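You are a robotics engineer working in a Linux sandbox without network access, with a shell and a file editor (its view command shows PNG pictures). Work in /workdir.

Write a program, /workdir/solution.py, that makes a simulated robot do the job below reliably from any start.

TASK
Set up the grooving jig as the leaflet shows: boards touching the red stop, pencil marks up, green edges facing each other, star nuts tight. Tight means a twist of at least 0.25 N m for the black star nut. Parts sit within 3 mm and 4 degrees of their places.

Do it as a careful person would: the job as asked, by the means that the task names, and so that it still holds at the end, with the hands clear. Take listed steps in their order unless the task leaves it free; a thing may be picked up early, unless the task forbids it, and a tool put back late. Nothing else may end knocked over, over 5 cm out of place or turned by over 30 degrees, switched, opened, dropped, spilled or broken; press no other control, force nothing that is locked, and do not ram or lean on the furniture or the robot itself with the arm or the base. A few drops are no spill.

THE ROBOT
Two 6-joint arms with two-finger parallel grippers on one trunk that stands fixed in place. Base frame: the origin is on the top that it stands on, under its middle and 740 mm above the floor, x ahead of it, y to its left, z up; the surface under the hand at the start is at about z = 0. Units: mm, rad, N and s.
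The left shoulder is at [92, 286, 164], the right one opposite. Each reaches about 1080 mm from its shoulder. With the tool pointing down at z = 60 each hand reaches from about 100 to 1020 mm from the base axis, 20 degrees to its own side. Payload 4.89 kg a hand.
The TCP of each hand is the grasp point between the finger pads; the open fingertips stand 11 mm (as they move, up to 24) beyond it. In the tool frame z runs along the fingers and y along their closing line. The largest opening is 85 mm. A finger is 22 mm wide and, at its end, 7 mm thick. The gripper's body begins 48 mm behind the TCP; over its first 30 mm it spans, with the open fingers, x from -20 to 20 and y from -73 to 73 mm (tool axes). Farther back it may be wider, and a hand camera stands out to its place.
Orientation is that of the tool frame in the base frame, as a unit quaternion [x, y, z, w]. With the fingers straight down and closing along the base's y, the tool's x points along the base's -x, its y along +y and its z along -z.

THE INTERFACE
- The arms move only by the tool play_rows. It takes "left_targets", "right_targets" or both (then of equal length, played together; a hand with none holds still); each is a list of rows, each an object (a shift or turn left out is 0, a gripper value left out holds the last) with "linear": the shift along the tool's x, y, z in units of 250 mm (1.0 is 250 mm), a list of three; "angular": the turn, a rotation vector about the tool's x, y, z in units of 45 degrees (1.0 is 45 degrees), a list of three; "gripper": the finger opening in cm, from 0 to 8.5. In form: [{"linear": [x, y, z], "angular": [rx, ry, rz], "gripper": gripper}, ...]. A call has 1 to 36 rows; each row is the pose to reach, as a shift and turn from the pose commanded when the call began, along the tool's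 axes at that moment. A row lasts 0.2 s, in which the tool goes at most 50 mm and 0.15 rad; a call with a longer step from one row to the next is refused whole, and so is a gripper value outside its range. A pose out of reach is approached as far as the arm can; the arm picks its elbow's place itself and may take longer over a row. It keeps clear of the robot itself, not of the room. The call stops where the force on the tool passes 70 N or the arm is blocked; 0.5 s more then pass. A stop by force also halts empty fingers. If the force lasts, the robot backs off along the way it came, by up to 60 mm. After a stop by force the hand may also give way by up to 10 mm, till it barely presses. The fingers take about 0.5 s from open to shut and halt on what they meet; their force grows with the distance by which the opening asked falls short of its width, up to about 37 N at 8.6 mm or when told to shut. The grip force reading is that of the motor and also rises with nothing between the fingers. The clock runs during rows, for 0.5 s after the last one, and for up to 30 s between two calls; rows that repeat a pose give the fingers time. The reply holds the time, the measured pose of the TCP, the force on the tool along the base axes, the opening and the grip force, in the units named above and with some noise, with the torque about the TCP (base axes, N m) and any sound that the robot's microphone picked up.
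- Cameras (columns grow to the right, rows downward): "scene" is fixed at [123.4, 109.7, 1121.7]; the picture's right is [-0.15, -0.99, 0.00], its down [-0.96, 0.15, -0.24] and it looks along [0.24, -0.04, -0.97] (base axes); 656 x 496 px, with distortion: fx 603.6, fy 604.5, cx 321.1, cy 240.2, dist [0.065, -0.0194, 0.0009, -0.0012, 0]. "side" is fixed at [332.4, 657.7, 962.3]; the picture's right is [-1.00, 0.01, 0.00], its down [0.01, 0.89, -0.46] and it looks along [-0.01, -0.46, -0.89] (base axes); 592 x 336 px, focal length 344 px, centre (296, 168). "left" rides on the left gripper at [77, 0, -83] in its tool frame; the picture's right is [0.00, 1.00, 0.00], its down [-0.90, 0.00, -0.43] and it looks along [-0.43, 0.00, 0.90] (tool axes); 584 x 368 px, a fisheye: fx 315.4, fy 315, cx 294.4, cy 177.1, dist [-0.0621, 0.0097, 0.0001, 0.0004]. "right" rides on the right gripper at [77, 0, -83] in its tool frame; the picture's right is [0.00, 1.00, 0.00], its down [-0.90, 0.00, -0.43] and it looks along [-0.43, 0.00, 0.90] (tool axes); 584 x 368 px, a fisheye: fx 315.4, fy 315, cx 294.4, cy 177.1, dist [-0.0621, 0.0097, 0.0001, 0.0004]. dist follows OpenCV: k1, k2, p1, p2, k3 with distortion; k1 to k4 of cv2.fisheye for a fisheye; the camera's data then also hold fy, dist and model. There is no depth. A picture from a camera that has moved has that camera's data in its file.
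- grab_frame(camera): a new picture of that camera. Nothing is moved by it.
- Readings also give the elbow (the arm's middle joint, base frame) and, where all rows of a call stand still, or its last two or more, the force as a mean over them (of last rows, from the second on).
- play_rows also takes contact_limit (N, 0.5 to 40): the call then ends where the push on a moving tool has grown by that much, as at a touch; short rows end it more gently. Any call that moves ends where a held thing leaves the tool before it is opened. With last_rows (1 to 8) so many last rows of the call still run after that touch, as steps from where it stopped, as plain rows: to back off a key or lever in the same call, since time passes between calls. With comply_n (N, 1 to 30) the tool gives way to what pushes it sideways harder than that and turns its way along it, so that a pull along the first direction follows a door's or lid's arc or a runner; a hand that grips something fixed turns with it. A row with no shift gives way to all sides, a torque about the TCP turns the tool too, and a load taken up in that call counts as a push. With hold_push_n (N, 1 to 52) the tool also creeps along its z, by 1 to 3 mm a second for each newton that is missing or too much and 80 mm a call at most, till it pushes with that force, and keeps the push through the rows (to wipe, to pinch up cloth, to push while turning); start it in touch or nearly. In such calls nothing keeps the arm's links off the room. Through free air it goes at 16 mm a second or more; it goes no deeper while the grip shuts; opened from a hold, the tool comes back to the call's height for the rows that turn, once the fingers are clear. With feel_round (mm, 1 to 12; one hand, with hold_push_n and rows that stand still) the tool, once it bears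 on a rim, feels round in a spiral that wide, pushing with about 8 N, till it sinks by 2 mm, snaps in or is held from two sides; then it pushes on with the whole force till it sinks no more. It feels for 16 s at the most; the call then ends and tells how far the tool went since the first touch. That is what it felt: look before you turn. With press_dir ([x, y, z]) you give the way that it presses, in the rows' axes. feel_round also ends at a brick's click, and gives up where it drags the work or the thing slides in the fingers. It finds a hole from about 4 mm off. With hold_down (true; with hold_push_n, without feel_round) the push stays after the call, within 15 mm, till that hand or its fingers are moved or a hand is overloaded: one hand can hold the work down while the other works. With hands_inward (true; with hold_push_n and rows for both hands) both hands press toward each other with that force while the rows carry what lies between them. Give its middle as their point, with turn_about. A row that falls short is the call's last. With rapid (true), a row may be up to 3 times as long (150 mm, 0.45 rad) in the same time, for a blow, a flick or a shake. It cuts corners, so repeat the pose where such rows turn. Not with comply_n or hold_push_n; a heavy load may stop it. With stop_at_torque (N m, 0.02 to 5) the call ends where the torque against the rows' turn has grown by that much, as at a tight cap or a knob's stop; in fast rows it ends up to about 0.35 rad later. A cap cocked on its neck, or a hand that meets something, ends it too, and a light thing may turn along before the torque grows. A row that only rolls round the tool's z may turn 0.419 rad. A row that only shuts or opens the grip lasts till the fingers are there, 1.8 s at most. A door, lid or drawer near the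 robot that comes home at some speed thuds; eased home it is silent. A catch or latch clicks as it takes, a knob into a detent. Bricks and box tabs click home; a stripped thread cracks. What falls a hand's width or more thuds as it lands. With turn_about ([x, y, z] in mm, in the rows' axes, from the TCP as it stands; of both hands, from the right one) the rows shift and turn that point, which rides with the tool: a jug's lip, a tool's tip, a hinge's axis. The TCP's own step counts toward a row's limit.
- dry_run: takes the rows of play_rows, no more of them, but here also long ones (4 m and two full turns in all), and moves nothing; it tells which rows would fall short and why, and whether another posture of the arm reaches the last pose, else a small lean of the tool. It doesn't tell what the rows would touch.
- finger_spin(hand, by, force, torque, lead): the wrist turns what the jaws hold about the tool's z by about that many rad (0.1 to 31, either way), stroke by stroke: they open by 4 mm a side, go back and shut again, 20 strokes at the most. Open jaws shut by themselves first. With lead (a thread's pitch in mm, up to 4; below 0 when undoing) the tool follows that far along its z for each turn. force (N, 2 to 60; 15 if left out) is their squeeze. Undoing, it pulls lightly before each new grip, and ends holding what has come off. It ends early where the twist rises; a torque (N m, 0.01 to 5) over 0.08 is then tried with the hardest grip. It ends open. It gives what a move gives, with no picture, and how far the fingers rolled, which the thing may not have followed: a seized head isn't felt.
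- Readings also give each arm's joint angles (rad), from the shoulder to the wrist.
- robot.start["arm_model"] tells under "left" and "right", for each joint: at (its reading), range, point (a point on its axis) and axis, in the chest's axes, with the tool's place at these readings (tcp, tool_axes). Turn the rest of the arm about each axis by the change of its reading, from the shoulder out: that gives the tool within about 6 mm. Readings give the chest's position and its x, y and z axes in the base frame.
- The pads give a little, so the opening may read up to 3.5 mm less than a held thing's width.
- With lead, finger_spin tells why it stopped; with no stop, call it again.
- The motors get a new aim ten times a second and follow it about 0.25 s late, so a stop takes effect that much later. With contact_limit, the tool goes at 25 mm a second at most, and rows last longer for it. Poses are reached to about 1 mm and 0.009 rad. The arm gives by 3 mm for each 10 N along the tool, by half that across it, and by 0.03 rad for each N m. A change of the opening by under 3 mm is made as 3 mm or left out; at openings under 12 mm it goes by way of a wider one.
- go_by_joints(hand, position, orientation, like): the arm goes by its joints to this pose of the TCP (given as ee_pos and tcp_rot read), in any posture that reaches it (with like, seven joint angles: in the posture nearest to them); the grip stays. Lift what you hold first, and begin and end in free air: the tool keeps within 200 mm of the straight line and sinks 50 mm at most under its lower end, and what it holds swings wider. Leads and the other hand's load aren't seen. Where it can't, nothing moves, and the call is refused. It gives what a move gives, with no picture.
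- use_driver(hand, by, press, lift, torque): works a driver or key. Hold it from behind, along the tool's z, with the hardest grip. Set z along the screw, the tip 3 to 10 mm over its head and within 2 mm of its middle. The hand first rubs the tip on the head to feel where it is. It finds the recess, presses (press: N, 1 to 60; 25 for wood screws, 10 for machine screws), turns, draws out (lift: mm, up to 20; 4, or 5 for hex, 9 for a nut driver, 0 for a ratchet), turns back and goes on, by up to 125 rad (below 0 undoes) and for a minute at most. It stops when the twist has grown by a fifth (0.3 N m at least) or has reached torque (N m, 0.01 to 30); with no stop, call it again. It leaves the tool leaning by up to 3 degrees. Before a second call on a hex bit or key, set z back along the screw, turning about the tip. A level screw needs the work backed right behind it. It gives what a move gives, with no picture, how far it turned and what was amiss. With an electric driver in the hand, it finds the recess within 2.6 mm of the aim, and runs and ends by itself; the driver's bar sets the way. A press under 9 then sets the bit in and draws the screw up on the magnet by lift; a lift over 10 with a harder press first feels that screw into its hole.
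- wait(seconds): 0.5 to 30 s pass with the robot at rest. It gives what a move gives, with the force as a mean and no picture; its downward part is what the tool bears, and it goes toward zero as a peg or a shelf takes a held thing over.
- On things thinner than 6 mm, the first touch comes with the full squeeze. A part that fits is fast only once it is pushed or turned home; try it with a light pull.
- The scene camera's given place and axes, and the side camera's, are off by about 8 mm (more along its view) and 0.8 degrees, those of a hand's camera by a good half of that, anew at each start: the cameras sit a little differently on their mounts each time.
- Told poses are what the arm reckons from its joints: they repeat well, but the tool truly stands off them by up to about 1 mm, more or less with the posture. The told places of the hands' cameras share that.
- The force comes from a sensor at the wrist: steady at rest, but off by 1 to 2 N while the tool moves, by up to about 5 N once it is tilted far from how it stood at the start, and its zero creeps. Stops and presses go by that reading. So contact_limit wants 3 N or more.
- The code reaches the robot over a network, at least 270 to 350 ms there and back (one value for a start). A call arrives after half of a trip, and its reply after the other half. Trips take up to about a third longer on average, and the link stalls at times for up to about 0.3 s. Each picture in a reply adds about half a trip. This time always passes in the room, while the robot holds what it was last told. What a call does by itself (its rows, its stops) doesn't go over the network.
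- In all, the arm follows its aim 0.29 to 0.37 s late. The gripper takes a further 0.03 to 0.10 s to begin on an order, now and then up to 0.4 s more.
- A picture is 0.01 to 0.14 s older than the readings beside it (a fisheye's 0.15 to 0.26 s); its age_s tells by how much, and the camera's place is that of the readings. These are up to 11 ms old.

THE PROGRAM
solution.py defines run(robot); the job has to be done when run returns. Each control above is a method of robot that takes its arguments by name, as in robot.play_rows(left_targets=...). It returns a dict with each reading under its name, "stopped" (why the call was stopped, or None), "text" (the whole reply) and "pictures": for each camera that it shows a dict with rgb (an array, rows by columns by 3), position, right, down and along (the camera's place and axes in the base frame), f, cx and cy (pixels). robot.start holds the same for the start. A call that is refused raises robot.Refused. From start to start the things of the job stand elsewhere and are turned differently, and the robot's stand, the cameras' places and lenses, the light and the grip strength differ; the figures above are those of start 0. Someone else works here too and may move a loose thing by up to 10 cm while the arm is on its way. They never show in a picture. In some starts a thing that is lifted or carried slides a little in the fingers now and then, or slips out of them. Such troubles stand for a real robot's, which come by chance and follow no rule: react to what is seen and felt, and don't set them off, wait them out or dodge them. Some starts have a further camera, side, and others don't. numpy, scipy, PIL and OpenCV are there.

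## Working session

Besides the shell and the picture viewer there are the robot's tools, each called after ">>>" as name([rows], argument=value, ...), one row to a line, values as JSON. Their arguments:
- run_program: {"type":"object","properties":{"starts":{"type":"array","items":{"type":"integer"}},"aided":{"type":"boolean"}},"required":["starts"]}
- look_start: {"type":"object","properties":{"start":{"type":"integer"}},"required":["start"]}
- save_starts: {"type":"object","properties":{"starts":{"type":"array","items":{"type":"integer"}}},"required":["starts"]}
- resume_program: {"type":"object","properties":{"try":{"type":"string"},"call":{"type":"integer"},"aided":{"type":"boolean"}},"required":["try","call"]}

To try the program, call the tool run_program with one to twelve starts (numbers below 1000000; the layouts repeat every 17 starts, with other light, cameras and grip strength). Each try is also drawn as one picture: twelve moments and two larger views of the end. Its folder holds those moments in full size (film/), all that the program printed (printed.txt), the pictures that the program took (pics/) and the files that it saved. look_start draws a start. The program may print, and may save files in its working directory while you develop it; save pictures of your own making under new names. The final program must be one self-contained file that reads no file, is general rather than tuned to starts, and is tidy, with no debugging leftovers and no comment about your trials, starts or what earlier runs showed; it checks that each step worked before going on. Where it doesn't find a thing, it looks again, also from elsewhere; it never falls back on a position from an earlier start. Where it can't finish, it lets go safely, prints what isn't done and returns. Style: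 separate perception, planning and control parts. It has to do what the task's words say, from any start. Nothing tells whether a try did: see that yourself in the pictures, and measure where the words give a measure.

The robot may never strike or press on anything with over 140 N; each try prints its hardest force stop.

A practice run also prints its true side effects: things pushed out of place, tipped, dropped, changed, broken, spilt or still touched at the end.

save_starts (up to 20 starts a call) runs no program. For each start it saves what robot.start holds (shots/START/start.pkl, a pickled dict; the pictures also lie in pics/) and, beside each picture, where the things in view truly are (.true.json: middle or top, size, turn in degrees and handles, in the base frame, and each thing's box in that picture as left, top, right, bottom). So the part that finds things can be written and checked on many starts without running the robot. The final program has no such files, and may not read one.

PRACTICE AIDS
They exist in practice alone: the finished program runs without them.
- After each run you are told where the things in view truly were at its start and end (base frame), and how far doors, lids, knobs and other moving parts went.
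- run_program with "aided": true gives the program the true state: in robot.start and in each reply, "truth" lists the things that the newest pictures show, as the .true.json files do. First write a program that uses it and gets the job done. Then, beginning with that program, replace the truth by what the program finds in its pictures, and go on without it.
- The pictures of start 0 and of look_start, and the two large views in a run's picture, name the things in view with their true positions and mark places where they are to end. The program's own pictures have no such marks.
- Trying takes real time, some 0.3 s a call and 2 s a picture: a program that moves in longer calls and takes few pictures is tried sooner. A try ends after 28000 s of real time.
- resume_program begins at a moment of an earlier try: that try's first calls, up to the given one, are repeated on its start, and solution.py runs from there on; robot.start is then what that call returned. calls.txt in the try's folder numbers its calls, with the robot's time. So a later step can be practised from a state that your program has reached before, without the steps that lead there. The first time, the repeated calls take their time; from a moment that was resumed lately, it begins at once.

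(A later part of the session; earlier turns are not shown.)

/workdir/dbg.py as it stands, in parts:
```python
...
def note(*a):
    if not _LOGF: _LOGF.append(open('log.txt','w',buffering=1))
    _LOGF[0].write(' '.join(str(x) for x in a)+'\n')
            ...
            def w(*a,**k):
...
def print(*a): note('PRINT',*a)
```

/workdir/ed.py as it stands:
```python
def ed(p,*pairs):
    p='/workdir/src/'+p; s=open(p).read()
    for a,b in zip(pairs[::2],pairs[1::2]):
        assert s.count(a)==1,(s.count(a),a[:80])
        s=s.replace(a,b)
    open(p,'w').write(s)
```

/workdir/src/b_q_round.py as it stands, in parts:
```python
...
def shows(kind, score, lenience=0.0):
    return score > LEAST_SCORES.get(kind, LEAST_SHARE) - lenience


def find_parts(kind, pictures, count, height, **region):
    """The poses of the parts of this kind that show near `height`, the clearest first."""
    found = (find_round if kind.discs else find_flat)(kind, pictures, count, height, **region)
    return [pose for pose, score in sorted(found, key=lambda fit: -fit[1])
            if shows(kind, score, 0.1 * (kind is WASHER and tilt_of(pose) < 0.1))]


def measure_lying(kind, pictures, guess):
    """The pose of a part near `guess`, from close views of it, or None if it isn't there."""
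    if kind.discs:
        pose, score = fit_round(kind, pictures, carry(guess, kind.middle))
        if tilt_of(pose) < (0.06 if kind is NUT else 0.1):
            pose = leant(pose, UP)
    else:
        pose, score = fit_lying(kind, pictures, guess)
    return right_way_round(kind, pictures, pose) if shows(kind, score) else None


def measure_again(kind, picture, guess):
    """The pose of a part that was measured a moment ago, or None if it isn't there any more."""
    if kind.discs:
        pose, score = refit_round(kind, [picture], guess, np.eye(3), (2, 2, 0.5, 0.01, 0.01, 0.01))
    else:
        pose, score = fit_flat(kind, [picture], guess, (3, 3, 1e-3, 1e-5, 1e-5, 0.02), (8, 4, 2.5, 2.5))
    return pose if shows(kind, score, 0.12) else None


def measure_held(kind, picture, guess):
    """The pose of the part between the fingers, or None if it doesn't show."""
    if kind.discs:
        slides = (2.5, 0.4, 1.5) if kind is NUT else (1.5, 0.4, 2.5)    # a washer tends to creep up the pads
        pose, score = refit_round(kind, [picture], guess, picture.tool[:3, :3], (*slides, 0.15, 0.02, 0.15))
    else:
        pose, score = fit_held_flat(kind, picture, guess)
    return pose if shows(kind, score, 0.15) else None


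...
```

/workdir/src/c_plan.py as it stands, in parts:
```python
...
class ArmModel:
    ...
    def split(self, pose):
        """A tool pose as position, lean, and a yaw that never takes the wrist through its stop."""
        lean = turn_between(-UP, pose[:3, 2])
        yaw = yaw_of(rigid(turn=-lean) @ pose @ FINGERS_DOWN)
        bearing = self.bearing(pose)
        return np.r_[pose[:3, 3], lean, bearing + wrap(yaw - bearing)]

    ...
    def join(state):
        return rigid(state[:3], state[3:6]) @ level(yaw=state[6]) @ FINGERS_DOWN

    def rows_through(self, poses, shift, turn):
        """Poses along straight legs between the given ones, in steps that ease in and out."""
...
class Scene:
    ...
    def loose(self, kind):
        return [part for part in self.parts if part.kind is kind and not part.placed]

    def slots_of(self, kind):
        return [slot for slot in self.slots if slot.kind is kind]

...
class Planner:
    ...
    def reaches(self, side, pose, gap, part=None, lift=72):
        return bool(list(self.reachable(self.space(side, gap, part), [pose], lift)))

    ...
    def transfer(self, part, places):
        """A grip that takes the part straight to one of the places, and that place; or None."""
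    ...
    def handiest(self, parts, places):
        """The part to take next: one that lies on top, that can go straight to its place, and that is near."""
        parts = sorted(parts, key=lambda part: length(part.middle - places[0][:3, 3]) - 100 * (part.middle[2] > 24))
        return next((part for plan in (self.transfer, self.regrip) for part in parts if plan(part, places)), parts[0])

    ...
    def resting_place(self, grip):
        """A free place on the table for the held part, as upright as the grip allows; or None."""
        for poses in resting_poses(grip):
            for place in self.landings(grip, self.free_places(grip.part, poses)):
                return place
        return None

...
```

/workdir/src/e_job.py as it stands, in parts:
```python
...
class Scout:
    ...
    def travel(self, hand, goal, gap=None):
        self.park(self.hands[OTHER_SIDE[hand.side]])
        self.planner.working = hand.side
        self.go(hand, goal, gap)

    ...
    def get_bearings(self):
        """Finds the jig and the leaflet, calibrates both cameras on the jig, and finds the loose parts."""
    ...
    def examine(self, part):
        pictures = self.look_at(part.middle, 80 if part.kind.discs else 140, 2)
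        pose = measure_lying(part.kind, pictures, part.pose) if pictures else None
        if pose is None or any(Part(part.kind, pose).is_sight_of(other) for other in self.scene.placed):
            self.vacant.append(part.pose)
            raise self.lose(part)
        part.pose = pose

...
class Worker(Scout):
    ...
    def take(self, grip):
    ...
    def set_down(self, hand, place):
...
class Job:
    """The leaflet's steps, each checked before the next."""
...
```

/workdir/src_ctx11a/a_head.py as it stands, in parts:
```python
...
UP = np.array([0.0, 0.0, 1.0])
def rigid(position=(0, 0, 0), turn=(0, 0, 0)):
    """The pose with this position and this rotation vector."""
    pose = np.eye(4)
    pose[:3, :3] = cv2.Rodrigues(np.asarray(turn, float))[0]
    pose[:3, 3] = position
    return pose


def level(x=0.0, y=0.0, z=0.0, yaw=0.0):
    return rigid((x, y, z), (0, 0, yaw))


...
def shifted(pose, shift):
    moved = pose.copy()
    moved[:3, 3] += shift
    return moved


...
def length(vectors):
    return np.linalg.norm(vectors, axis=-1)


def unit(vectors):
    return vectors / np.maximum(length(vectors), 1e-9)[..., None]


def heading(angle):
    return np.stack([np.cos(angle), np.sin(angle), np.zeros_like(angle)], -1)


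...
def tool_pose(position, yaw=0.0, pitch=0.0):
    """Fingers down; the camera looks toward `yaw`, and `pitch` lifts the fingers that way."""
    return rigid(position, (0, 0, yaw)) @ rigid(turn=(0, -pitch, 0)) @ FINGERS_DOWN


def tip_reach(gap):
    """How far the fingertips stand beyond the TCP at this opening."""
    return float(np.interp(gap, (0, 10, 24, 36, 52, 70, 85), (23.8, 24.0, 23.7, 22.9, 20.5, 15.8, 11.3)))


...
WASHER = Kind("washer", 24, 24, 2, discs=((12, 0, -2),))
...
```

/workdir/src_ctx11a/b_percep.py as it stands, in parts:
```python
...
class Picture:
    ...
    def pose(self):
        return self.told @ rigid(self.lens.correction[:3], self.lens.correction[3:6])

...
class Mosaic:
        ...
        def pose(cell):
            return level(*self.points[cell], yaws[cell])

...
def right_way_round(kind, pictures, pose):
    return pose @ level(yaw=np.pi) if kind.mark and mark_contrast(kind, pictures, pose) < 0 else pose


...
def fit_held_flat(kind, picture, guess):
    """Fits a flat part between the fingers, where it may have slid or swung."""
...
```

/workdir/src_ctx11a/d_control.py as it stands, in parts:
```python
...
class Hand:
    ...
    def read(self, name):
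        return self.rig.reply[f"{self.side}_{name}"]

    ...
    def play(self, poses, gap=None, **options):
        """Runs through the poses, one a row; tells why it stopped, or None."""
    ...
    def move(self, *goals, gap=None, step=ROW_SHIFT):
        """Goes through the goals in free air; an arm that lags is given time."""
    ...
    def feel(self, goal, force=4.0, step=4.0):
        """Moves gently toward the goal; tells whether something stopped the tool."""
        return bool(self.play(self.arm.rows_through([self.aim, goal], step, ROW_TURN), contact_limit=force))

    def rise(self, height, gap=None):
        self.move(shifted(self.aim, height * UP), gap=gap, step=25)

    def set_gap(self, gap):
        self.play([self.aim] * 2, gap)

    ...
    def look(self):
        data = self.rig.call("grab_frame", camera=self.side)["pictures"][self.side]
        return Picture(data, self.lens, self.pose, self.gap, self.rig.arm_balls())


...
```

```bash
cd /workdir && python3 - <<'E'
from ed import ed
ed('b_q_round.py',
'''def find_parts(kind''',
'''def faintness(kind, pictures, guess):
    """How much less well a washer at this pose shows, as the pictures have it nearly edge on."""
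    facing = np.mean([min(abs(unit(picture.eye - guess[:3, 3]) @ guess[:3, 2]) / 0.6, 1) for picture in pictures])
    return 0.6 * (1 - facing) * (kind is WASHER)


def find_parts(kind''',
'''    return right_way_round(kind, pictures, pose) if shows(kind, score) else None''',
'''    return right_way_round(kind, pictures, pose) if shows(kind, score, faintness(kind, pictures, guess)) else None''',
'''    return pose if shows(kind, score, 0.12) else None''',
'''    return pose if shows(kind, score, 0.12 + faintness(kind, [picture], guess)) else None''',
'''        pose, score = fit_held_flat(kind, picture, guess)
    return pose if shows(kind, score, 0.15) else None''',
'''        pose, score = fit_held_flat(kind, picture, guess)
    return pose if shows(kind, score, 0.15 + faintness(kind, [picture], guess)) else None''')
E
cat > exp_w3.py <<'E'
def run(robot):
    import builtins
    try:
        job=Job(robot); w=job.worker; sc=w.scene; pl=w.planner
        w.get_bearings()
        rng=np.random.default_rng(int(robot.start['pictures']['left']['rgb'].astype(int).sum()))
        def tru(near):
            ws=[t for t in w.rig.reply.get('truth',[]) if 'washer' in t['name']]
            ws=[t for t in ws if length(np.array(t['centre'][:2])-near[:2])<60]
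            return min(ws,key=lambda t:length(np.array(t['centre'][:2])-near[:2]))['centre'] if ws else None
        for _ in range(4):
          if w.rig.reply['time_s']>1100: break
          slot=sc.slots_of(WASHER)[0]; places=[sc.jig@slot.pose@level(yaw=t) for t in slot.turns]
          part=pl.handiest(sc.loose(WASHER),places); w.examine(part)
          grip=pl.transfer(part,places)[0]; hand=w.take(grip)
          w.set_down(hand,pl.resting_place(grip)); part.pose[2,3]=2
          w.examine(part); yaw0=None; bad=0; k=0
          while w.rig.reply['time_s']<1200 and bad<5:
           try:
            k+=1
            pitch=-40; off=rng.choice([-1.2,-3,-4.5]); ask=rng.choice([17.5,17.5,14]); dx=rng.choice([-1.5,0]); start=30
            pr=np.radians(pitch); corner=-np.sign(pitch)*11
            def G(yaw): return tool_pose(part.middle*(1,1,0)+dx*heading(yaw),yaw,pr)@rigid((corner,0,-tip_reach(24)))
            for yaw in ([] if yaw0 is None or k%6==0 else [yaw0])+list(rng.permutation(np.radians(np.arange(-165,180,15)))):
                if pl.reaches(hand.side,shifted(G(yaw),4*UP),start,part): break
            else: bad+=1; continue
            yaw0=yaw
            w.travel(hand,shifted(G(yaw),30*UP),start)
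            p=measure_again(WASHER,hand.look(),part.pose)
            if p is None:
                t=tru(part.middle); bad+=1
                if t is None: note('PRINT lost'); break
                part.pose=level(t[0],t[1],2); continue
            bad=0; part.pose=level(*p[:2,3],2); goal=G(yaw)
            hand.move(shifted(goal,5*UP))
            hand.feel(shifted(goal,-4*UP),step=2)
            z0=hand.pose[2,3]
            hand.play([shifted(hand.aim,off*UP)]*2); f1=hand.read('force')[2]
            hand.play([hand.aim]*2,ask); z1=hand.pose[2,3]; f2=hand.read('force')[2]; g1=hand.gap; gf=hand.read('grip_force')
            up=shifted(hand.aim,26*UP)
            hand.play(hand.arm.rows_through([hand.aim,up],25,0.1))
            held1=abs(hand.gap-24)<4; held2=False
            if held1:
                a=shifted(up,35*UP+8*heading(yaw)); b=shifted(up,35*UP-8*heading(yaw))
                s=hand.play(([a,a,b,b,up,up]*6)[:24]); hand.look(); t1=tru(part.middle)
                held2=t1 is not None and t1[2]>12
                if held2: hand.play(hand.arm.rows_through([hand.aim,shifted(goal,1.5*UP)],10,0.1)); hand.set_gap(30)
            note('RES',hand.side[0],round(np.degrees(yaw)),off,ask,dx,'%.1f %.1f %.1f %.1f %.1f %.0f'%(z0-goal[2,3],f1,f2,z1-z0,g1,gf),int(held1),int(held2))
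           except Setback as e: note('PRINT',e); hand.rise(30); bad+=1
          part.placed=True; hand.rise(80)
    except Exception: note(_tb.format_exc()); builtins.print(_tb.format_exc()[-500:])
E
./build.sh "dbg.py exp_w3.py"
```

```text
(no output)
```

>>> run_program(starts=[161,96,89,127,102], aided=true)

```text
start 161: the program ran to its end; ended at 1207 s after 664 calls; force stops 0; side effects: none; picture: runs/037_start161/film.png
truly, at the start (base frame, mm): penciled maple board middle [272.0, 179.0, 8.0], turned 4.0 degrees; walnut fence strip middle [374.0, 404.0, 8.0], turned -26.0 degrees; green-edged guide rail middle [266.0, -370.0, 6.0], turned 88.0 degrees; penciled maple board middle [311.0, 261.0, 8.0], turned 1.0 degrees; walnut fence strip middle [134.0, -286.0, 8.0], turned 170.0 degrees; green-edged guide rail middle [281.0, -439.0, 6.0], turned 85.0 degrees; wide washer middle [434.0, -17.0, 18.0], turned -90.0 degrees; wide washer middle [434.0, -61.0, 18.0], turned -90.0 degrees; wide washer middle [435.0, -105.0, 18.0], turned -90.0 degrees; wide washer middle [435.0, -149.0, 18.0], turned -90.0 degrees; black star nut middle [404.0, 94.0, 21.0], turned 30.0 degrees; black star nut middle [369.0, -280.0, 15.0], turned -15.0 degrees; black star nut middle [474.0, -223.0, 15.0], turned 126.0 degrees; black star nut middle [427.0, -361.0, 13.0], turned -41.0 degrees; grooving jig leaflet middle [627.0, -136.0, 133.0], turned -89.0 degrees; hardware board middle [434.0, -83.0, 9.0], turned -90.0 degrees
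truly, at the end (base frame, mm):

start 96: the program ran to its end; ended at 1208 s after 625 calls; force stops 0; side effects: none; picture: runs/037_start96/film.png
truly, at the start (base frame, mm): penciled maple board middle [406.0, 347.0, 8.0], turned 0.0 degrees; walnut fence strip middle [198.0, 596.0, 8.0], turned -4.0 degrees; green-edged guide rail middle [353.0, -226.0, 6.0], turned 84.0 degrees; penciled maple board middle [314.0, 433.0, 8.0], turned 6.0 degrees; walnut fence strip middle [296.0, -150.0, 8.0], turned 2.0 degrees; green-edged guide rail middle [313.0, -337.0, 6.0], turned -89.0 degrees; wide washer middle [508.0, 156.0, 18.0], turned -92.0 degrees; wide washer middle [507.0, 112.0, 18.0], turned -92.0 degrees; wide washer middle [505.0, 68.0, 18.0], turned -92.0 degrees; wide washer middle [503.0, 24.0, 18.0], turned -92.0 degrees; black star nut middle [513.0, 268.0, 22.0], turned -92.0 degrees; black star nut middle [510.0, 204.0, 22.0], turned -92.0 degrees; black star nut middle [501.0, -24.0, 22.0], turned -92.0 degrees; black star nut middle [508.0, -167.0, 13.0], turned -10.0 degrees; hardware board middle [506.0, 90.0, 9.0], turned -92.0 degrees; grooving jig leaflet middle [663.0, -54.0, 133.0], turned -91.0 degrees
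truly, at the end (base frame, mm): penciled maple board middle [406.0, 347.0, 8.0], turned 0.0 degrees; walnut fence strip middle [198.0, 596.0, 8.0], turned -4.0 degrees; green-edged guide rail middle [353.0, -226.0, 6.0], turned 84.0 degrees; penciled maple board middle [314.0, 433.0, 8.0], turned 6.0 degrees; walnut fence strip middle [296.0, -150.0, 8.0], turned 2.0 degrees; green-edged guide rail middle [313.0, -337.0, 6.0], turned -89.0 degrees; wide washer middle [508.0, 156.0, 18.0], turned -92.0 degrees; wide washer middle [562.0, 507.0, 1.0], turned 93.0 degrees; wide washer middle [505.0, 68.0, 18.0], turned -92.0 degrees; wide washer middle [503.0, 24.0, 18.0], turned -92.0 degrees; black star nut middle [513.0, 268.0, 22.0], turned -92.0 degrees; black star nut middle [510.0, 204.0, 22.0], turned -92.0 degrees; black star nut middle [501.0, -24.0, 22.0], turned -92.0 degrees; black star nut middle [508.0, -167.0, 13.0], turned -10.0 degrees; hardware board middle [506.0, 90.0, 9.0], turned -92.0 degrees

start 89: the program ran to its end; ended at 1218 s after 642 calls; force stops 0; side effects: none; picture: runs/037_start89/film.png
truly, at the start (base frame, mm): penciled maple board middle [262.0, 113.0, 8.0], turned 9.0 degrees; walnut fence strip middle [379.0, 354.0, 8.0], turned 1.0 degrees; green-edged guide rail middle [309.0, -453.0, 6.0], turned -74.0 degrees; penciled maple board middle [329.0, 218.0, 8.0], turned -4.0 degrees; walnut fence strip middle [352.0, -359.0, 8.0], turned -8.0 degrees; green-edged guide rail middle [308.0, -576.0, 6.0], turned 109.0 degrees; wide washer middle [524.0, -84.0, 18.0], turned -90.0 degrees; wide washer middle [524.0, -128.0, 18.0], turned -90.0 degrees; wide washer middle [525.0, -172.0, 18.0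], turned -90.0 degrees; wide washer middle [525.0, -216.0, 18.0], turned -90.0 degrees; black star nut middle [542.0, 90.0, 13.0], turned -6.0 degrees; black star nut middle [527.0, -276.0, 22.0], turned -8.0 degrees; black star nut middle [468.0, 95.0, 13.0], turned -108.0 degrees; black star nut middle [526.0, -411.0, 13.0], turned -15.0 degrees; grooving jig leaflet middle [681.0, -100.0, 133.0], turned -90.0 degrees; hardware board middle [525.0, -150.0, 9.0], turned -90.0 degrees
truly, at the end (base frame, mm): penciled maple board middle [262.0, 113.0, 8.0], turned 9.0 degrees; walnut fence strip middle [379.0, 354.0, 8.0], turned 1.0 degrees; green-edged guide rail middle [309.0, -453.0, 6.0], turned -74.0 degrees; penciled maple board middle [329.0, 218.0, 8.0], turned -4.0 degrees; walnut fence strip middle [352.0, -359.0, 8.0], turned -8.0 degrees; green-edged guide rail middle [308.0, -576.0, 6.0], turned 109.0 degrees; wide washer middle [516.0, -510.0, 11.0], turned 33.0 degrees; wide washer middle [579.0, -627.0, 1.0], turned 97.0 degrees; wide washer middle [525.0, -172.0, 18.0], turned -90.0 degrees; wide washer middle [525.0, -216.0, 18.0], turned -90.0 degrees; black star nut middle [542.0, 90.0, 13.0], turned -6.0 degrees; black star nut middle [527.0, -276.0, 22.0], turned -8.0 degrees; black star nut middle [468.0, 95.0, 13.0], turned -108.0 degrees; black star nut middle [526.0, -411.0, 13.0], turned -15.0 degrees; pointed walnut brace middle [387.0, 727.0, 15.0], turned 0.0 degrees; short lattice bar middle [335.0, 805.0, 15.0], turned 0.0 degrees

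start 127: the program ran to its end; ended at 1204 s after 646 calls; force stops 0; side effects: groove washer1 on the floor; picture: runs/037_start127/film.png
truly, at the start (base frame, mm): penciled maple board middle [272.0, 179.0, 8.0], turned 4.0 degrees; walnut fence strip middle [374.0, 404.0, 8.0], turned -26.0 degrees; green-edged guide rail middle [266.0, -370.0, 6.0], turned 88.0 degrees; penciled maple board middle [311.0, 261.0, 8.0], turned 1.0 degrees; walnut fence strip middle [134.0, -286.0, 8.0], turned 170.0 degrees; green-edged guide rail middle [281.0, -439.0, 6.0], turned 85.0 degrees; wide washer middle [434.0, -17.0, 18.0], turned -90.0 degrees; wide washer middle [434.0, -61.0, 18.0], turned -90.0 degrees; wide washer middle [435.0, -105.0, 18.0], turned -90.0 degrees; wide washer middle [435.0, -149.0, 18.0], turned -90.0 degrees; black star nut middle [404.0, 94.0, 21.0], turned 30.0 degrees; black star nut middle [369.0, -280.0, 15.0], turned -15.0 degrees; black star nut middle [474.0, -223.0, 15.0], turned 126.0 degrees; black star nut middle [427.0, -361.0, 13.0], turned -41.0 degrees; grooving jig leaflet middle [627.0, -136.0, 133.0], turned -89.0 degrees; hardware board middle [434.0, -83.0, 9.0], turned -90.0 degrees
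truly, at the end (base frame, mm): penciled maple board middle [272.0, 179.0, 8.0], turned 4.0 degrees; walnut fence strip middle [374.0, 404.0, 8.0], turned -26.0 degrees; green-edged guide rail middle [266.0, -370.0, 6.0], turned 88.0 degrees; penciled maple board middle [311.0, 261.0, 8.0], turned 1.0 degrees; walnut fence strip middle [134.0, -286.0, 8.0], turned 170.0 degrees; green-edged guide rail middle [281.0, -439.0, 6.0], turned 85.0 degrees; wide washer middle [576.0, 126.0, 11.0], turned -64.0 degrees; wide washer middle [509.0, -448.0, 1.0], turned 113.0 degrees; wide washer middle [435.0, -149.0, 18.0], turned -90.0 degrees; black star nut middle [404.0, 94.0, 21.0], turned 30.0 degrees; black star nut middle [369.0, -280.0, 15.0], turned -15.0 degrees; black star nut middle [474.0, -223.0, 15.0], turned 126.0 degrees; black star nut middle [427.0, -361.0, 13.0], turned -41.0 degrees; grooving jig leaflet middle [627.0, -136.0, 133.0], turned -89.0 degrees; hardware board middle [434.0, -83.0, 9.0], turned -90.0 degrees; pointed walnut brace middle [233.0, 777.0, 15.0], turned 0.0 degrees

start 102: the program ran to its end; ended at 1216 s after 613 calls; force stops 0; side effects: none; picture: runs/037_start102/film.png
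truly, at the start (base frame, mm): penciled maple board middle [349.0, 324.0, 8.0], turned 0.0 degrees; walnut fence strip middle [348.0, 533.0, 8.0], turned -5.0 degrees; green-edged guide rail middle [292.0, -215.0, 6.0], turned 85.0 degrees; penciled maple board middle [363.0, 416.0, 8.0], turned -2.0 degrees; walnut fence strip middle [297.0, -145.0, 8.0], turned 2.0 degrees; green-edged guide rail middle [268.0, -301.0, 6.0], turned -84.0 degrees; wide washer middle [495.0, 146.0, 18.0], turned -90.0 degrees; wide washer middle [495.0, 102.0, 18.0], turned -90.0 degrees; wide washer middle [495.0, 58.0, 18.0], turned -90.0 degrees; wide washer middle [495.0, 14.0, 18.0], turned -90.0 degrees; black star nut middle [495.0, 258.0, 22.0], turned -90.0 degrees; black star nut middle [544.0, 157.0, 13.0], turned -175.0 degrees; black star nut middle [226.0, -359.0, 13.0], turned 172.0 degrees; black star nut middle [462.0, -241.0, 13.0], turned 145.0 degrees; grooving jig leaflet middle [679.0, 80.0, 133.0], turned -90.0 degrees; hardware board middle [495.0, 80.0, 9.0], turned -90.0 degrees
truly, at the end (base frame, mm): penciled maple board middle [349.0, 324.0, 8.0], turned 0.0 degrees; walnut fence strip middle [348.0, 533.0, 8.0], turned -5.0 degrees; green-edged guide rail middle [292.0, -215.0, 6.0], turned 85.0 degrees; penciled maple board middle [363.0, 416.0, 8.0], turned -2.0 degrees; walnut fence strip middle [297.0, -145.0, 8.0], turned 2.0 degrees; green-edged guide rail middle [268.0, -301.0, 6.0], turned -84.0 degrees; wide washer middle [564.0, -183.0, 1.0], turned 88.0 degrees; wide washer middle [495.0, 102.0, 18.0], turned -90.0 degrees; wide washer middle [495.0, 58.0, 18.0], turned -90.0 degrees; wide washer middle [495.0, 14.0, 18.0], turned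 -90.0 degrees; black star nut middle [495.0, 258.0, 22.0], turned -90.0 degrees; black star nut middle [544.0, 157.0, 13.0], turned -175.0 degrees; black star nut middle [226.0, -359.0, 13.0], turned 172.0 degrees; black star nut middle [462.0, -241.0, 13.0], turned 145.0 degrees; grooving jig leaflet middle [679.0, 80.0, 133.0], turned -90.0 degrees; hardware board middle [495.0, 80.0, 9.0], turned -90.0 degrees
```

```bash
cd /workdir && python3 - <<'E'
import glob,numpy as np
A=[]
for f in sorted(glob.glob('runs/037*/log.txt')):
    R=np.array([list(map(float,l.split()[2:])) for l in open(f) if l.startswith('RES')]); A.append(R)
    print(f[5:-8],len(R),'grip',R[:,-3].max(),''.join('.' if r[-1] else 'x' if r[-2] else 'X' for r in R))
    print('  ',[(float(v),'%d/%d'%(R[R[:,1]==v,-1].sum(),(R[:,1]==v).sum())) for v in np.unique(R[:,1])])
R=np.concatenate(A)
for c,n in ((1,'press'),(2,'ask'),(3,'along')):
    print(n,[(float(v),'%d/%d'%(R[R[:,c]==v,-1].sum(),(R[:,c]==v).sum())) for v in np.unique(R[:,c])])
for p in np.unique(R[:,1]):
    Q=R[R[:,1]==p]; print(p,[(a,d,'%d/%d'%(Q[(Q[:,2]==a)&(Q[:,3]==d),-1].sum(),((Q[:,2]==a)&(Q[:,3]==d)).sum())) for a in (14,17.5) for d in (-1.5,0)],'F max',Q[:,6].max())
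print(R[R[:,-1]==0].tolist())
E
awk '/^  #[0-9]+/{n=$1} /PRINT/{print FILENAME,n,$0}' runs/037*/log.txt | cut -c1-140
```

```text
037_start102 53 grip 42.0 .....XX....XxX..............X.....XX....X...........X
   [(-4.5, '18/21'), (-3.0, '15/16'), (-1.2, '10/16')]
037_start127 51 grip 37.0 .....XXXXXxxX...x.X..X...................XXX..x....
   [(-4.5, '7/11'), (-3.0, '13/17'), (-1.2, '16/23')]
037_start161 56 grip 22.0 .....XX.....x....X.....X.....xX....X.......xXxXX....x...
   [(-4.5, '11/14'), (-3.0, '15/19'), (-1.2, '16/23')]
037_start89 53 grip 27.0 .xXXXX...x...........X.....XX.....x...xX...X.........
   [(-4.5, '13/14'), (-3.0, '14/18'), (-1.2, '13/21')]
037_start96 53 grip 31.0 ...........X...........X.....XX...........X....X.....
   [(-4.5, '20/22'), (-3.0, '13/14'), (-1.2, '14/17')]
press [(-4.5, '69/82'), (-3.0, '70/84'), (-1.2, '69/100')]
ask [(14.0, '70/86'), (17.5, '138/180')]
along [(-1.5, '104/131'), (0.0, '104/135')]
-4.5 [(14, -1.5, '12/16'), (14, 0, '10/11'), (17.5, -1.5, '19/23'), (17.5, 0, '28/32')] F max 17.4
-3.0 [(14, -1.5, '15/16'), (14, 0, '11/13'), (17.5, -1.5, '23/26'), (17.5, 0, '21/29')] F max 12.6
-1.2 [(14, -1.5, '11/16'), (14, 0, '11/14'), (17.5, -1.5, '24/34'), (17.5, 0, '23/36')] F max 11.8
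[[-30.0, -1.2, 17.5, -1.5, -0.3, 4.2, 3.0, 2.3, 17.9, 0.0, 0.0, 0.0], [-30.0, -1.2, 14.0, 0.0, -0.0, 4.5, 2.2, 2.2, 13.5, 0.0, 0.0, 0.0], [135.0, -4.5, 17.5, 0.0, -0.0, 8.3, 13.3, 1.6, 15.6, 2.0, 0.0, 0.0], [135.0, -4.5, 14.0, -1.5, -0.2, 8.8, 11.2, 0.4, 23.9, 37.0, 1.0, 0.0], [135.0, -1.2, 17.5, -1.5, -0.0, 1.2, 4.3, 0.8, 22.4, 24.0, 0.0, 0.0], [-75.0, -4.5, 17.5, -1.5, -0.1, 13.6, 15.6, 0.3, 23.1, 25.0, 0.0, 0.0], [120.0, -1.2, 17.5, -1.5, -0.2, 0.9, 6.5, 1.9, 17.7, 0.0, 0.0, 0.0], [120.0, -3.0, 17.5, -1.5, 0.1, 5.2, 10.2, 1.7, 15.6, 1.0, 0.0, 0.0], [-30.0, -1.2, 17.5, 0.0, -0.0, 3.9, 6.0, 0.6, 22.4, 24.0, 0.0, 0.0], [165.0, -1.2, 17.5, 0.0, 0.1, 1.0, 2.9, 0.6, 22.9, 24.0, 0.0, 0.0], [135.0, -1.2, 17.5, 0.0, -0.6, 4.5, 5.7, 0.5, 17.2, 1.0, 0.0, 0.0], [135.0, -3.0, 17.5, 0.0, -0.5, 7.8, 2.5, 0.4, 16.4, 0.0, 0.0, 0.0], [135.0, -1.2, 17.5, 0.0, -0.6, 4.0, 5.6, 0.5, 15.2, 0.0, 0.0, 0.0], [105.0, -3.0, 17.5, 0.0, -0.4, 7.3, 10.3, 0.4, 22.8, 18.0, 0.0, 0.0], [105.0, -1.2, 17.5, 0.0, -0.7, 3.1, 8.2, 2.3, 16.4, 1.0, 0.0, 0.0], [105.0, -4.5, 17.5, 0.0, -0.7, 9.7, 12.1, 0.6, 22.4, 20.0, 1.0, 0.0], [105.0, -3.0, 17.5, -1.5, -0.5, 7.9, 8.2, 0.4, 22.4, 19.0, 1.0, 0.0], [165.0, -3.0, 14.0, -1.5, -0.7, 8.1, 12.0, 2.1, 12.0, 1.0, 0.0, 0.0], [165.0, -1.2, 14.0, -1.5, -0.5, 4.5, 6.6, 0.3, 22.4, 36.0, 1.0, 0.0], [135.0, -4.5, 14.0, 0.0, -0.7, 9.5, 10.9, 0.5, 22.4, 37.0, 0.0, 0.0], [135.0, -1.2, 17.5, -1.5, -0.7, 3.9, 6.1, 0.3, 22.0, 19.0, 0.0, 0.0], [105.0, -4.5, 17.5, -1.5, -0.5, 9.6, 10.7, 0.5, 22.4, 18.0, 0.0, 0.0], [150.0, -4.5, 14.0, -1.5, -0.7, 11.9, 11.5, 0.4, 22.4, 37.0, 0.0, 0.0], [105.0, -1.2, 17.5, 0.0, -0.7, 3.2, 0.8, 0.6, 16.0, 0.0, 0.0, 0.0], [105.0, -1.2, 17.5, 0.0, -0.4, 3.0, 5.5, 0.5, 22.0, 20.0, 1.0, 0.0], [150.0, -1.2, 17.5, 0.0, 0.1, 4.0, 8.5, 1.8, 18.8, 0.0, 0.0, 0.0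], [150.0, -3.0, 17.5, -1.5, 0.1, 7.3, 8.4, 0.5, 22.4, 20.0, 0.0, 0.0], [135.0, -3.0, 14.0, 0.0, -0.1, 8.5, 7.5, 0.6, 22.4, 21.0, 1.0, 0.0], [105.0, -1.2, 14.0, 0.0, -0.3, 4.3, 8.2, 2.3, 15.3, 2.0, 0.0, 0.0], [135.0, -1.2, 17.5, -1.5, -0.1, 4.2, 8.2, 2.0, 18.8, 2.0, 0.0, 0.0], [150.0, -1.2, 17.5, -1.5, -0.2, 3.7, 5.9, 0.5, 22.4, 20.0, 1.0, 0.0], [120.0, -4.5, 17.5, -1.5, 0.2, 11.7, 14.1, 0.1, 22.8, 21.0, 0.0, 0.0], [-75.0, -3.0, 17.5, 0.0, -0.2, 8.0, -0.3, 0.7, 17.2, 0.0, 0.0, 0.0], [-30.0, -3.0, 17.5, 0.0, -0.1, 8.5, 8.1, 0.4, 22.0, 21.0, 1.0, 0.0], [-30.0, -1.2, 17.5, 0.0, -0.1, 2.1, 5.7, 0.2, 22.8, 19.0, 0.0, 0.0], [-30.0, -1.2, 14.0, -1.5, -0.3, 2.1, 4.8, 0.5, 22.4, 21.0, 1.0, 0.0], [-45.0, -1.2, 17.5, -1.5, -0.3, 2.4, 8.3, 2.0, 18.1, 0.0, 0.0, 0.0], [-45.0, -4.5, 17.5, -1.5, -0.2, 12.6, 15.6, 0.5, 22.8, 20.0, 0.0, 0.0], [150.0, -4.5, 17.5, 0.0, 0.1, 11.4, 14.8, 0.3, 22.4, 21.0, 1.0, 0.0], [105.0, -1.2, 14.0, -1.5, -0.3, 2.8, 5.5, 0.7, 22.4, 23.0, 1.0, 0.0], [105.0, -1.2, 14.0, -1.5, -0.4, 2.7, 1.4, 2.4, 14.1, 0.0, 0.0, 0.0], [105.0, -1.2, 17.5, -1.5, -0.1, 3.0, 5.0, 0.5, 17.6, 0.0, 0.0, 0.0], [-30.0, -1.2, 14.0, 0.0, -0.3, 4.0, 11.8, 2.1, 12.5, 0.0, 0.0, 0.0], [-30.0, -1.2, 17.5, -1.5, -0.4, 4.2, 7.9, 0.7, 22.7, 16.0, 0.0, 0.0], [-15.0, -3.0, 17.5, 0.0, -0.2, 10.3, 9.7, 0.3, 22.4, 16.0, 1.0, 0.0], [105.0, -3.0, 14.0, 0.0, -0.2, 7.4, 8.8, 0.5, 22.7, 20.0, 0.0, 0.0], [90.0, -1.2, 17.5, 0.0, -0.3, 2.8, 6.2, 0.8, 22.4, 18.0, 0.0, 0.0], [90.0, -4.5, 17.5, 0.0, -0.3, 10.9, 13.1, 0.2, 22.7, 17.0, 0.0, 0.0], [-15.0, -3.0, 17.5, 0.0, -0.3, 9.5, 9.6, 0.5, 22.4, 18.0, 1.0, 0.0], [-30.0, -1.2, 17.5, 0.0, -0.3, 3.5, 7.1, 0.4, 22.4, 17.0, 1.0, 0.0], [-30.0, -1.2, 17.5, -1.5, -0.2, 4.2, 6.4, 0.7, 22.4, 17.0, 0.0, 0.0], [-105.0, -3.0, 17.5, 0.0, 0.1, 9.2, 9.1, 0.0, 22.4, 17.0, 0.0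, 0.0], [-165.0, -1.2, 17.5, 0.0, -0.3, 4.7, 10.6, 2.0, 15.6, 2.0, 0.0, 0.0], [90.0, -1.2, 17.5, 0.0, -0.1, 4.2, 1.7, 2.3, 17.6, 0.0, 0.0, 0.0], [120.0, -1.2, 14.0, -1.5, -0.4, 4.8, 2.8, 2.7, 13.6, 0.0, 0.0, 0.0], [120.0, -4.5, 14.0, -1.5, -0.1, 13.4, 16.9, 0.5, 22.8, 29.0, 0.0, 0.0], [-165.0, -3.0, 17.5, 0.0, -0.3, 10.3, 10.6, 0.4, 22.4, 19.0, 0.0, 0.0], [-105.0, -4.5, 14.0, -1.5, -0.3, 11.4, 13.4, 0.4, 22.0, 28.0, 0.0, 0.0]]
runs/037_start127/log.txt #503 PRINT lost
runs/037_start161/log.txt #374 PRINT lost
```

```bash
cd /workdir && grep -n "rise(-1.2\|pinch" src/e_job.py | head -40 && cat build.sh
```

```text
184:        goal, pinch = grip.tool_at(part.pose), is_pinch(kind, grip.hold)
185:        touched = hand.feel(shifted(goal, -7 * pinch * UP), step=2 if pinch else 4)
188:                hand.rise(-1.2 if pinch else 0.3 + tip_reach(kind.width) - tip_reach(grip.opening))
189:            hand.set_gap(kind.width - (6.5 if pinch else 10))
#!/bin/bash
# usage: build.sh [experiment file]
cd /workdir; cat src/[a-e]_*.py $1 > solution.py; python3 -m py_compile solution.py
```

```bash
cd /workdir && sed -n 150,230p src/e_job.py
```

```text
        poses = [tool_pose(middle + 20 * heading(way) + 205 * UP, way, -CAMERA_LEAN - 0.12)
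                 for way in (yaw, yaw + np.pi)]
        options = (self.views(side, [pose]) for pose in poses for side in self.planner.sides_for(middle))
        pictures = next(filter(None, options), None) or self.look_at(middle, 200, 1)
        if not pictures:
            raise Setback("there is no view of the jig")
        seen, unseen = self.jig_in(pictures[0]) @ inverse(jig), []
        for slot in slots:
            guess = self.scene.expected(slot)
            above = [other for other in self.scene.parts if other.pose[2, 3] > guess[2, 3] + 7]
            pose = measure_placed(slot.kind, pictures[0], seen @ guess, above)
            if pose is None:
                unseen.append(slot.part)
            else:
                slot.part.pose = inverse(seen) @ pose
        return pictures[0], unseen


# ---------------------------------------------------------------------------- taking, putting and pushing

class Worker(Scout):
    """The robot's manual skills."""

    def take(self, grip):
        hand, part, kind = self.hands[grip.side], grip.part, grip.part.kind
        self.planner.failed_grips.append(grip.tool_at(part.pose))
        self.travel(hand, shifted(grip.tool_at(part.pose), lift_for(kind) * UP), grip.opening)
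        for height in (28, None):
            pose = measure_again(kind, hand.look(), part.pose)
            if pose is None:
                raise self.lose(part)
            part.pose = pose
            if height:
                hand.move(shifted(grip.tool_at(pose), height * UP))
        goal, pinch = grip.tool_at(part.pose), is_pinch(kind, grip.hold)
        touched = hand.feel(shifted(goal, -7 * pinch * UP), step=2 if pinch else 4)
        if hand.pose[2, 3] < goal[2, 3] + 2.5:
            if touched:
                hand.rise(-1.2 if pinch else 0.3 + tip_reach(kind.width) - tip_reach(grip.opening))
            hand.set_gap(kind.width - (6.5 if pinch else 10))
            hand.grip = grip
        if not hand.holds:
            hand.grip = None
            hand.set_gap(grip.opening)
            raise Setback(f"the fingers did not get hold of the {kind.name}")
        self.planner.failed_grips.pop()
        grip.hold = inverse(part.pose) @ hand.pose
        for pose in self.planner.sidestep(grip):
            hand.move(grip.tool_at(pose), step=10)
            part.pose = pose
        hand.rise(self.planner.headroom(grip, part.pose))
        self.measure_hold(hand)
        return hand

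    @staticmethod
    def measure_hold(hand):
        """Finds how the part sits in the fingers now; returns the picture."""
        grip, picture = hand.grip, hand.look()
        pose = measure_held(grip.part.kind, picture, picture.tool @ inverse(grip.hold)) if hand.holds else None
        if pose is None:
            raise Setback(f"the {grip.part.kind.name} has slipped")
        grip.part.pose, grip.hold = pose, inverse(pose) @ picture.tool
        return picture

    def carry_over(self, hand, place, least):
        """Carries the held part to at least this high over the place; tells how high it is."""
        kind = hand.grip.part.kind
        height = max(least, lift_for(kind) - kind.underside(place))
        self.travel(hand, shifted(hand.grip.tool_at(place), height * UP))
        return height

    def let_go(self, hand, pose, gap):
        part, hand.grip = hand.grip.part, None
        hand.set_gap(gap)
        part.pose = pose
        hand.rise(lift_for(part.kind))

    def set_down(self, hand, place):
        grip = hand.grip
        height = self.carry_over(hand, place, 40)
        with contextlib.suppress(Setback):
```

```bash
cd /workdir && python3 - <<'E'
from ed import ed
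ed('e_job.py', "hand.rise(-1.2 if pinch else", "hand.rise(-3 if pinch else")
E
./build.sh && rm -rf src_ctx12 && cp -r src src_ctx12 && wc solution.py && awk 'length>120' solution.py | wc -l && python3 -m pyflakes solution.py; md5sum solution.py; sed -n 1,140p solution.py
```

```text
  2451  14461 122172 solution.py
0
2d3859f61415dafdf2edd6f014324a31  solution.py
"""Sets up the grooving jig: two boards, two fence strips, two guide rails, four washers, four star nuts.

Units are mm, rad, N and s. A pose is a 4 x 4 matrix in the robot's base frame.
The file has five parts: geometry, perception, planning, control and the job itself.
"""
import contextlib
import itertools
from collections import Counter
from dataclasses import dataclass
from functools import cached_property

import cv2
import numpy as np
from scipy import ndimage
from scipy.spatial.transform import Rotation


# ======================================================================================
# Geometry
# ======================================================================================

UP = np.array([0.0, 0.0, 1.0])


def rigid(position=(0, 0, 0), turn=(0, 0, 0)):
    """The pose with this position and this rotation vector."""
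    pose = np.eye(4)
    pose[:3, :3] = cv2.Rodrigues(np.asarray(turn, float))[0]
    pose[:3, 3] = position
    return pose


def level(x=0.0, y=0.0, z=0.0, yaw=0.0):
    return rigid((x, y, z), (0, 0, yaw))


def inverse(pose):
    back = np.eye(4)
    back[:3, :3] = pose[:3, :3].T
    back[:3, 3] = -pose[:3, :3].T @ pose[:3, 3]
    return back


def carry(pose, points):
    return np.asarray(points, float) @ pose[:3, :3].T + pose[:3, 3]


def shifted(pose, shift):
    moved = pose.copy()
    moved[:3, 3] += shift
    return moved


def turn_of(pose):
    return Rotation.from_matrix(pose[:3, :3]).as_rotvec()


def yaw_of(pose):
    return np.arctan2(pose[1, 0], pose[0, 0])


def tilt_of(pose):
    return np.arccos(np.clip(pose[2, 2], -1, 1))


def wrap(angle, period=2 * np.pi):
    return (angle + period / 2) % period - period / 2


def length(vectors):
    return np.linalg.norm(vectors, axis=-1)


def unit(vectors):
    return vectors / np.maximum(length(vectors), 1e-9)[..., None]


def heading(angle):
    return np.stack([np.cos(angle), np.sin(angle), np.zeros_like(angle)], -1)


def turn_between(start, end):
    """The shortest rotation vector that takes one unit vector to another."""
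    axis = np.cross(start, end)
    if length(axis) < 1e-6 and np.dot(start, end) < 0:
        return np.pi * unit(np.cross(start, (0.6, 0.8, 0.1)))
    return unit(axis) * np.arctan2(length(axis), np.dot(start, end))


def leant(pose, axis):
    """The pose, turned no more than it takes to bring its z onto `axis`."""
    return rigid(pose[:3, 3], turn_between(pose[:3, 2], axis)) @ shifted(pose, -pose[:3, 3])


# ---------------------------------------------------------------------------- the hand

FINGERS_DOWN = np.diag([-1.0, 1.0, -1.0, 1.0])
CAMERA_LEAN = np.radians(25.45)
CAMERA_BLOCK = ((20, -28, -120), (100, 28, -68))
FULL_GAP, FINGER_HALF = 85.0, 11.0


def tool_pose(position, yaw=0.0, pitch=0.0):
    """Fingers down; the camera looks toward `yaw`, and `pitch` lifts the fingers that way."""
    return rigid(position, (0, 0, yaw)) @ rigid(turn=(0, -pitch, 0)) @ FINGERS_DOWN


def tip_reach(gap):
    """How far the fingertips stand beyond the TCP at this opening."""
    return float(np.interp(gap, (0, 10, 24, 36, 52, 70, 85), (23.8, 24.0, 23.7, 22.9, 20.5, 15.8, 11.3)))


def slant_of(tool):
    """How far the fingers point away from straight down."""
    return np.pi - tilt_of(tool)


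def hand_blocks(gap):
    """The gripper as boxes (low corner, high corner) in the tool frame."""
    tip, half = tip_reach(gap), gap / 2
    blocks = [((-20, -46 - 0.32 * gap, -78), (20, 46 + 0.32 * gap, -48)),
              ((-38, -45, -142), (38, 45, -78))]
    for low, high, width, inner, outer in ((-5.5, 0, FINGER_HALF, 0, 7), (-24, -5.5, FINGER_HALF, 0, 13),
                                           (-38, -24, FINGER_HALF, 0, 15), (-48 - tip, -38, 20, -2, 33)):
        blocks.append(((-width, half + inner, tip + low), (width, half + outer, tip + high)))
        blocks.append(((-width, -half - outer, tip + low), (width, -half - inner, tip + high)))
    return np.array(blocks, float)


# ---------------------------------------------------------------------------- the kit
# The jig's frame lies on its top, midway between the studs, with x toward the red stop.

JIG_TOP = 18.0
JIG_HALF, JIG_ENDS = (185.0, 105.0), (-179.9, 190.1)
BENCH_HALF, BENCH_BACK = 615.0, 455.0    # from the jig to the bench's ends, and to the wall behind it
STOP_FACE, STOP_BACK, STOP_HALF, STOP_HEIGHT = 160.5, 180.5, 50.0, 14.0
STUD_X, STUD_Y, STUD_RADIUS, STUD_HEIGHT = 62.55, 71.3, 4.0, 37.0
CORNER_SIGNS = np.array([(1, 1, 0), (1, -1, 0), (-1, 1, 0), (-1, -1, 0)], float)
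STUDS = CORNER_SIGNS * (STUD_X, STUD_Y, 0)
SCREWS = [(x, y, 0) for x in (-162.1, 172.3) for y in (-88.1, 88.1)]
python3.13: No module named pyflakes
```

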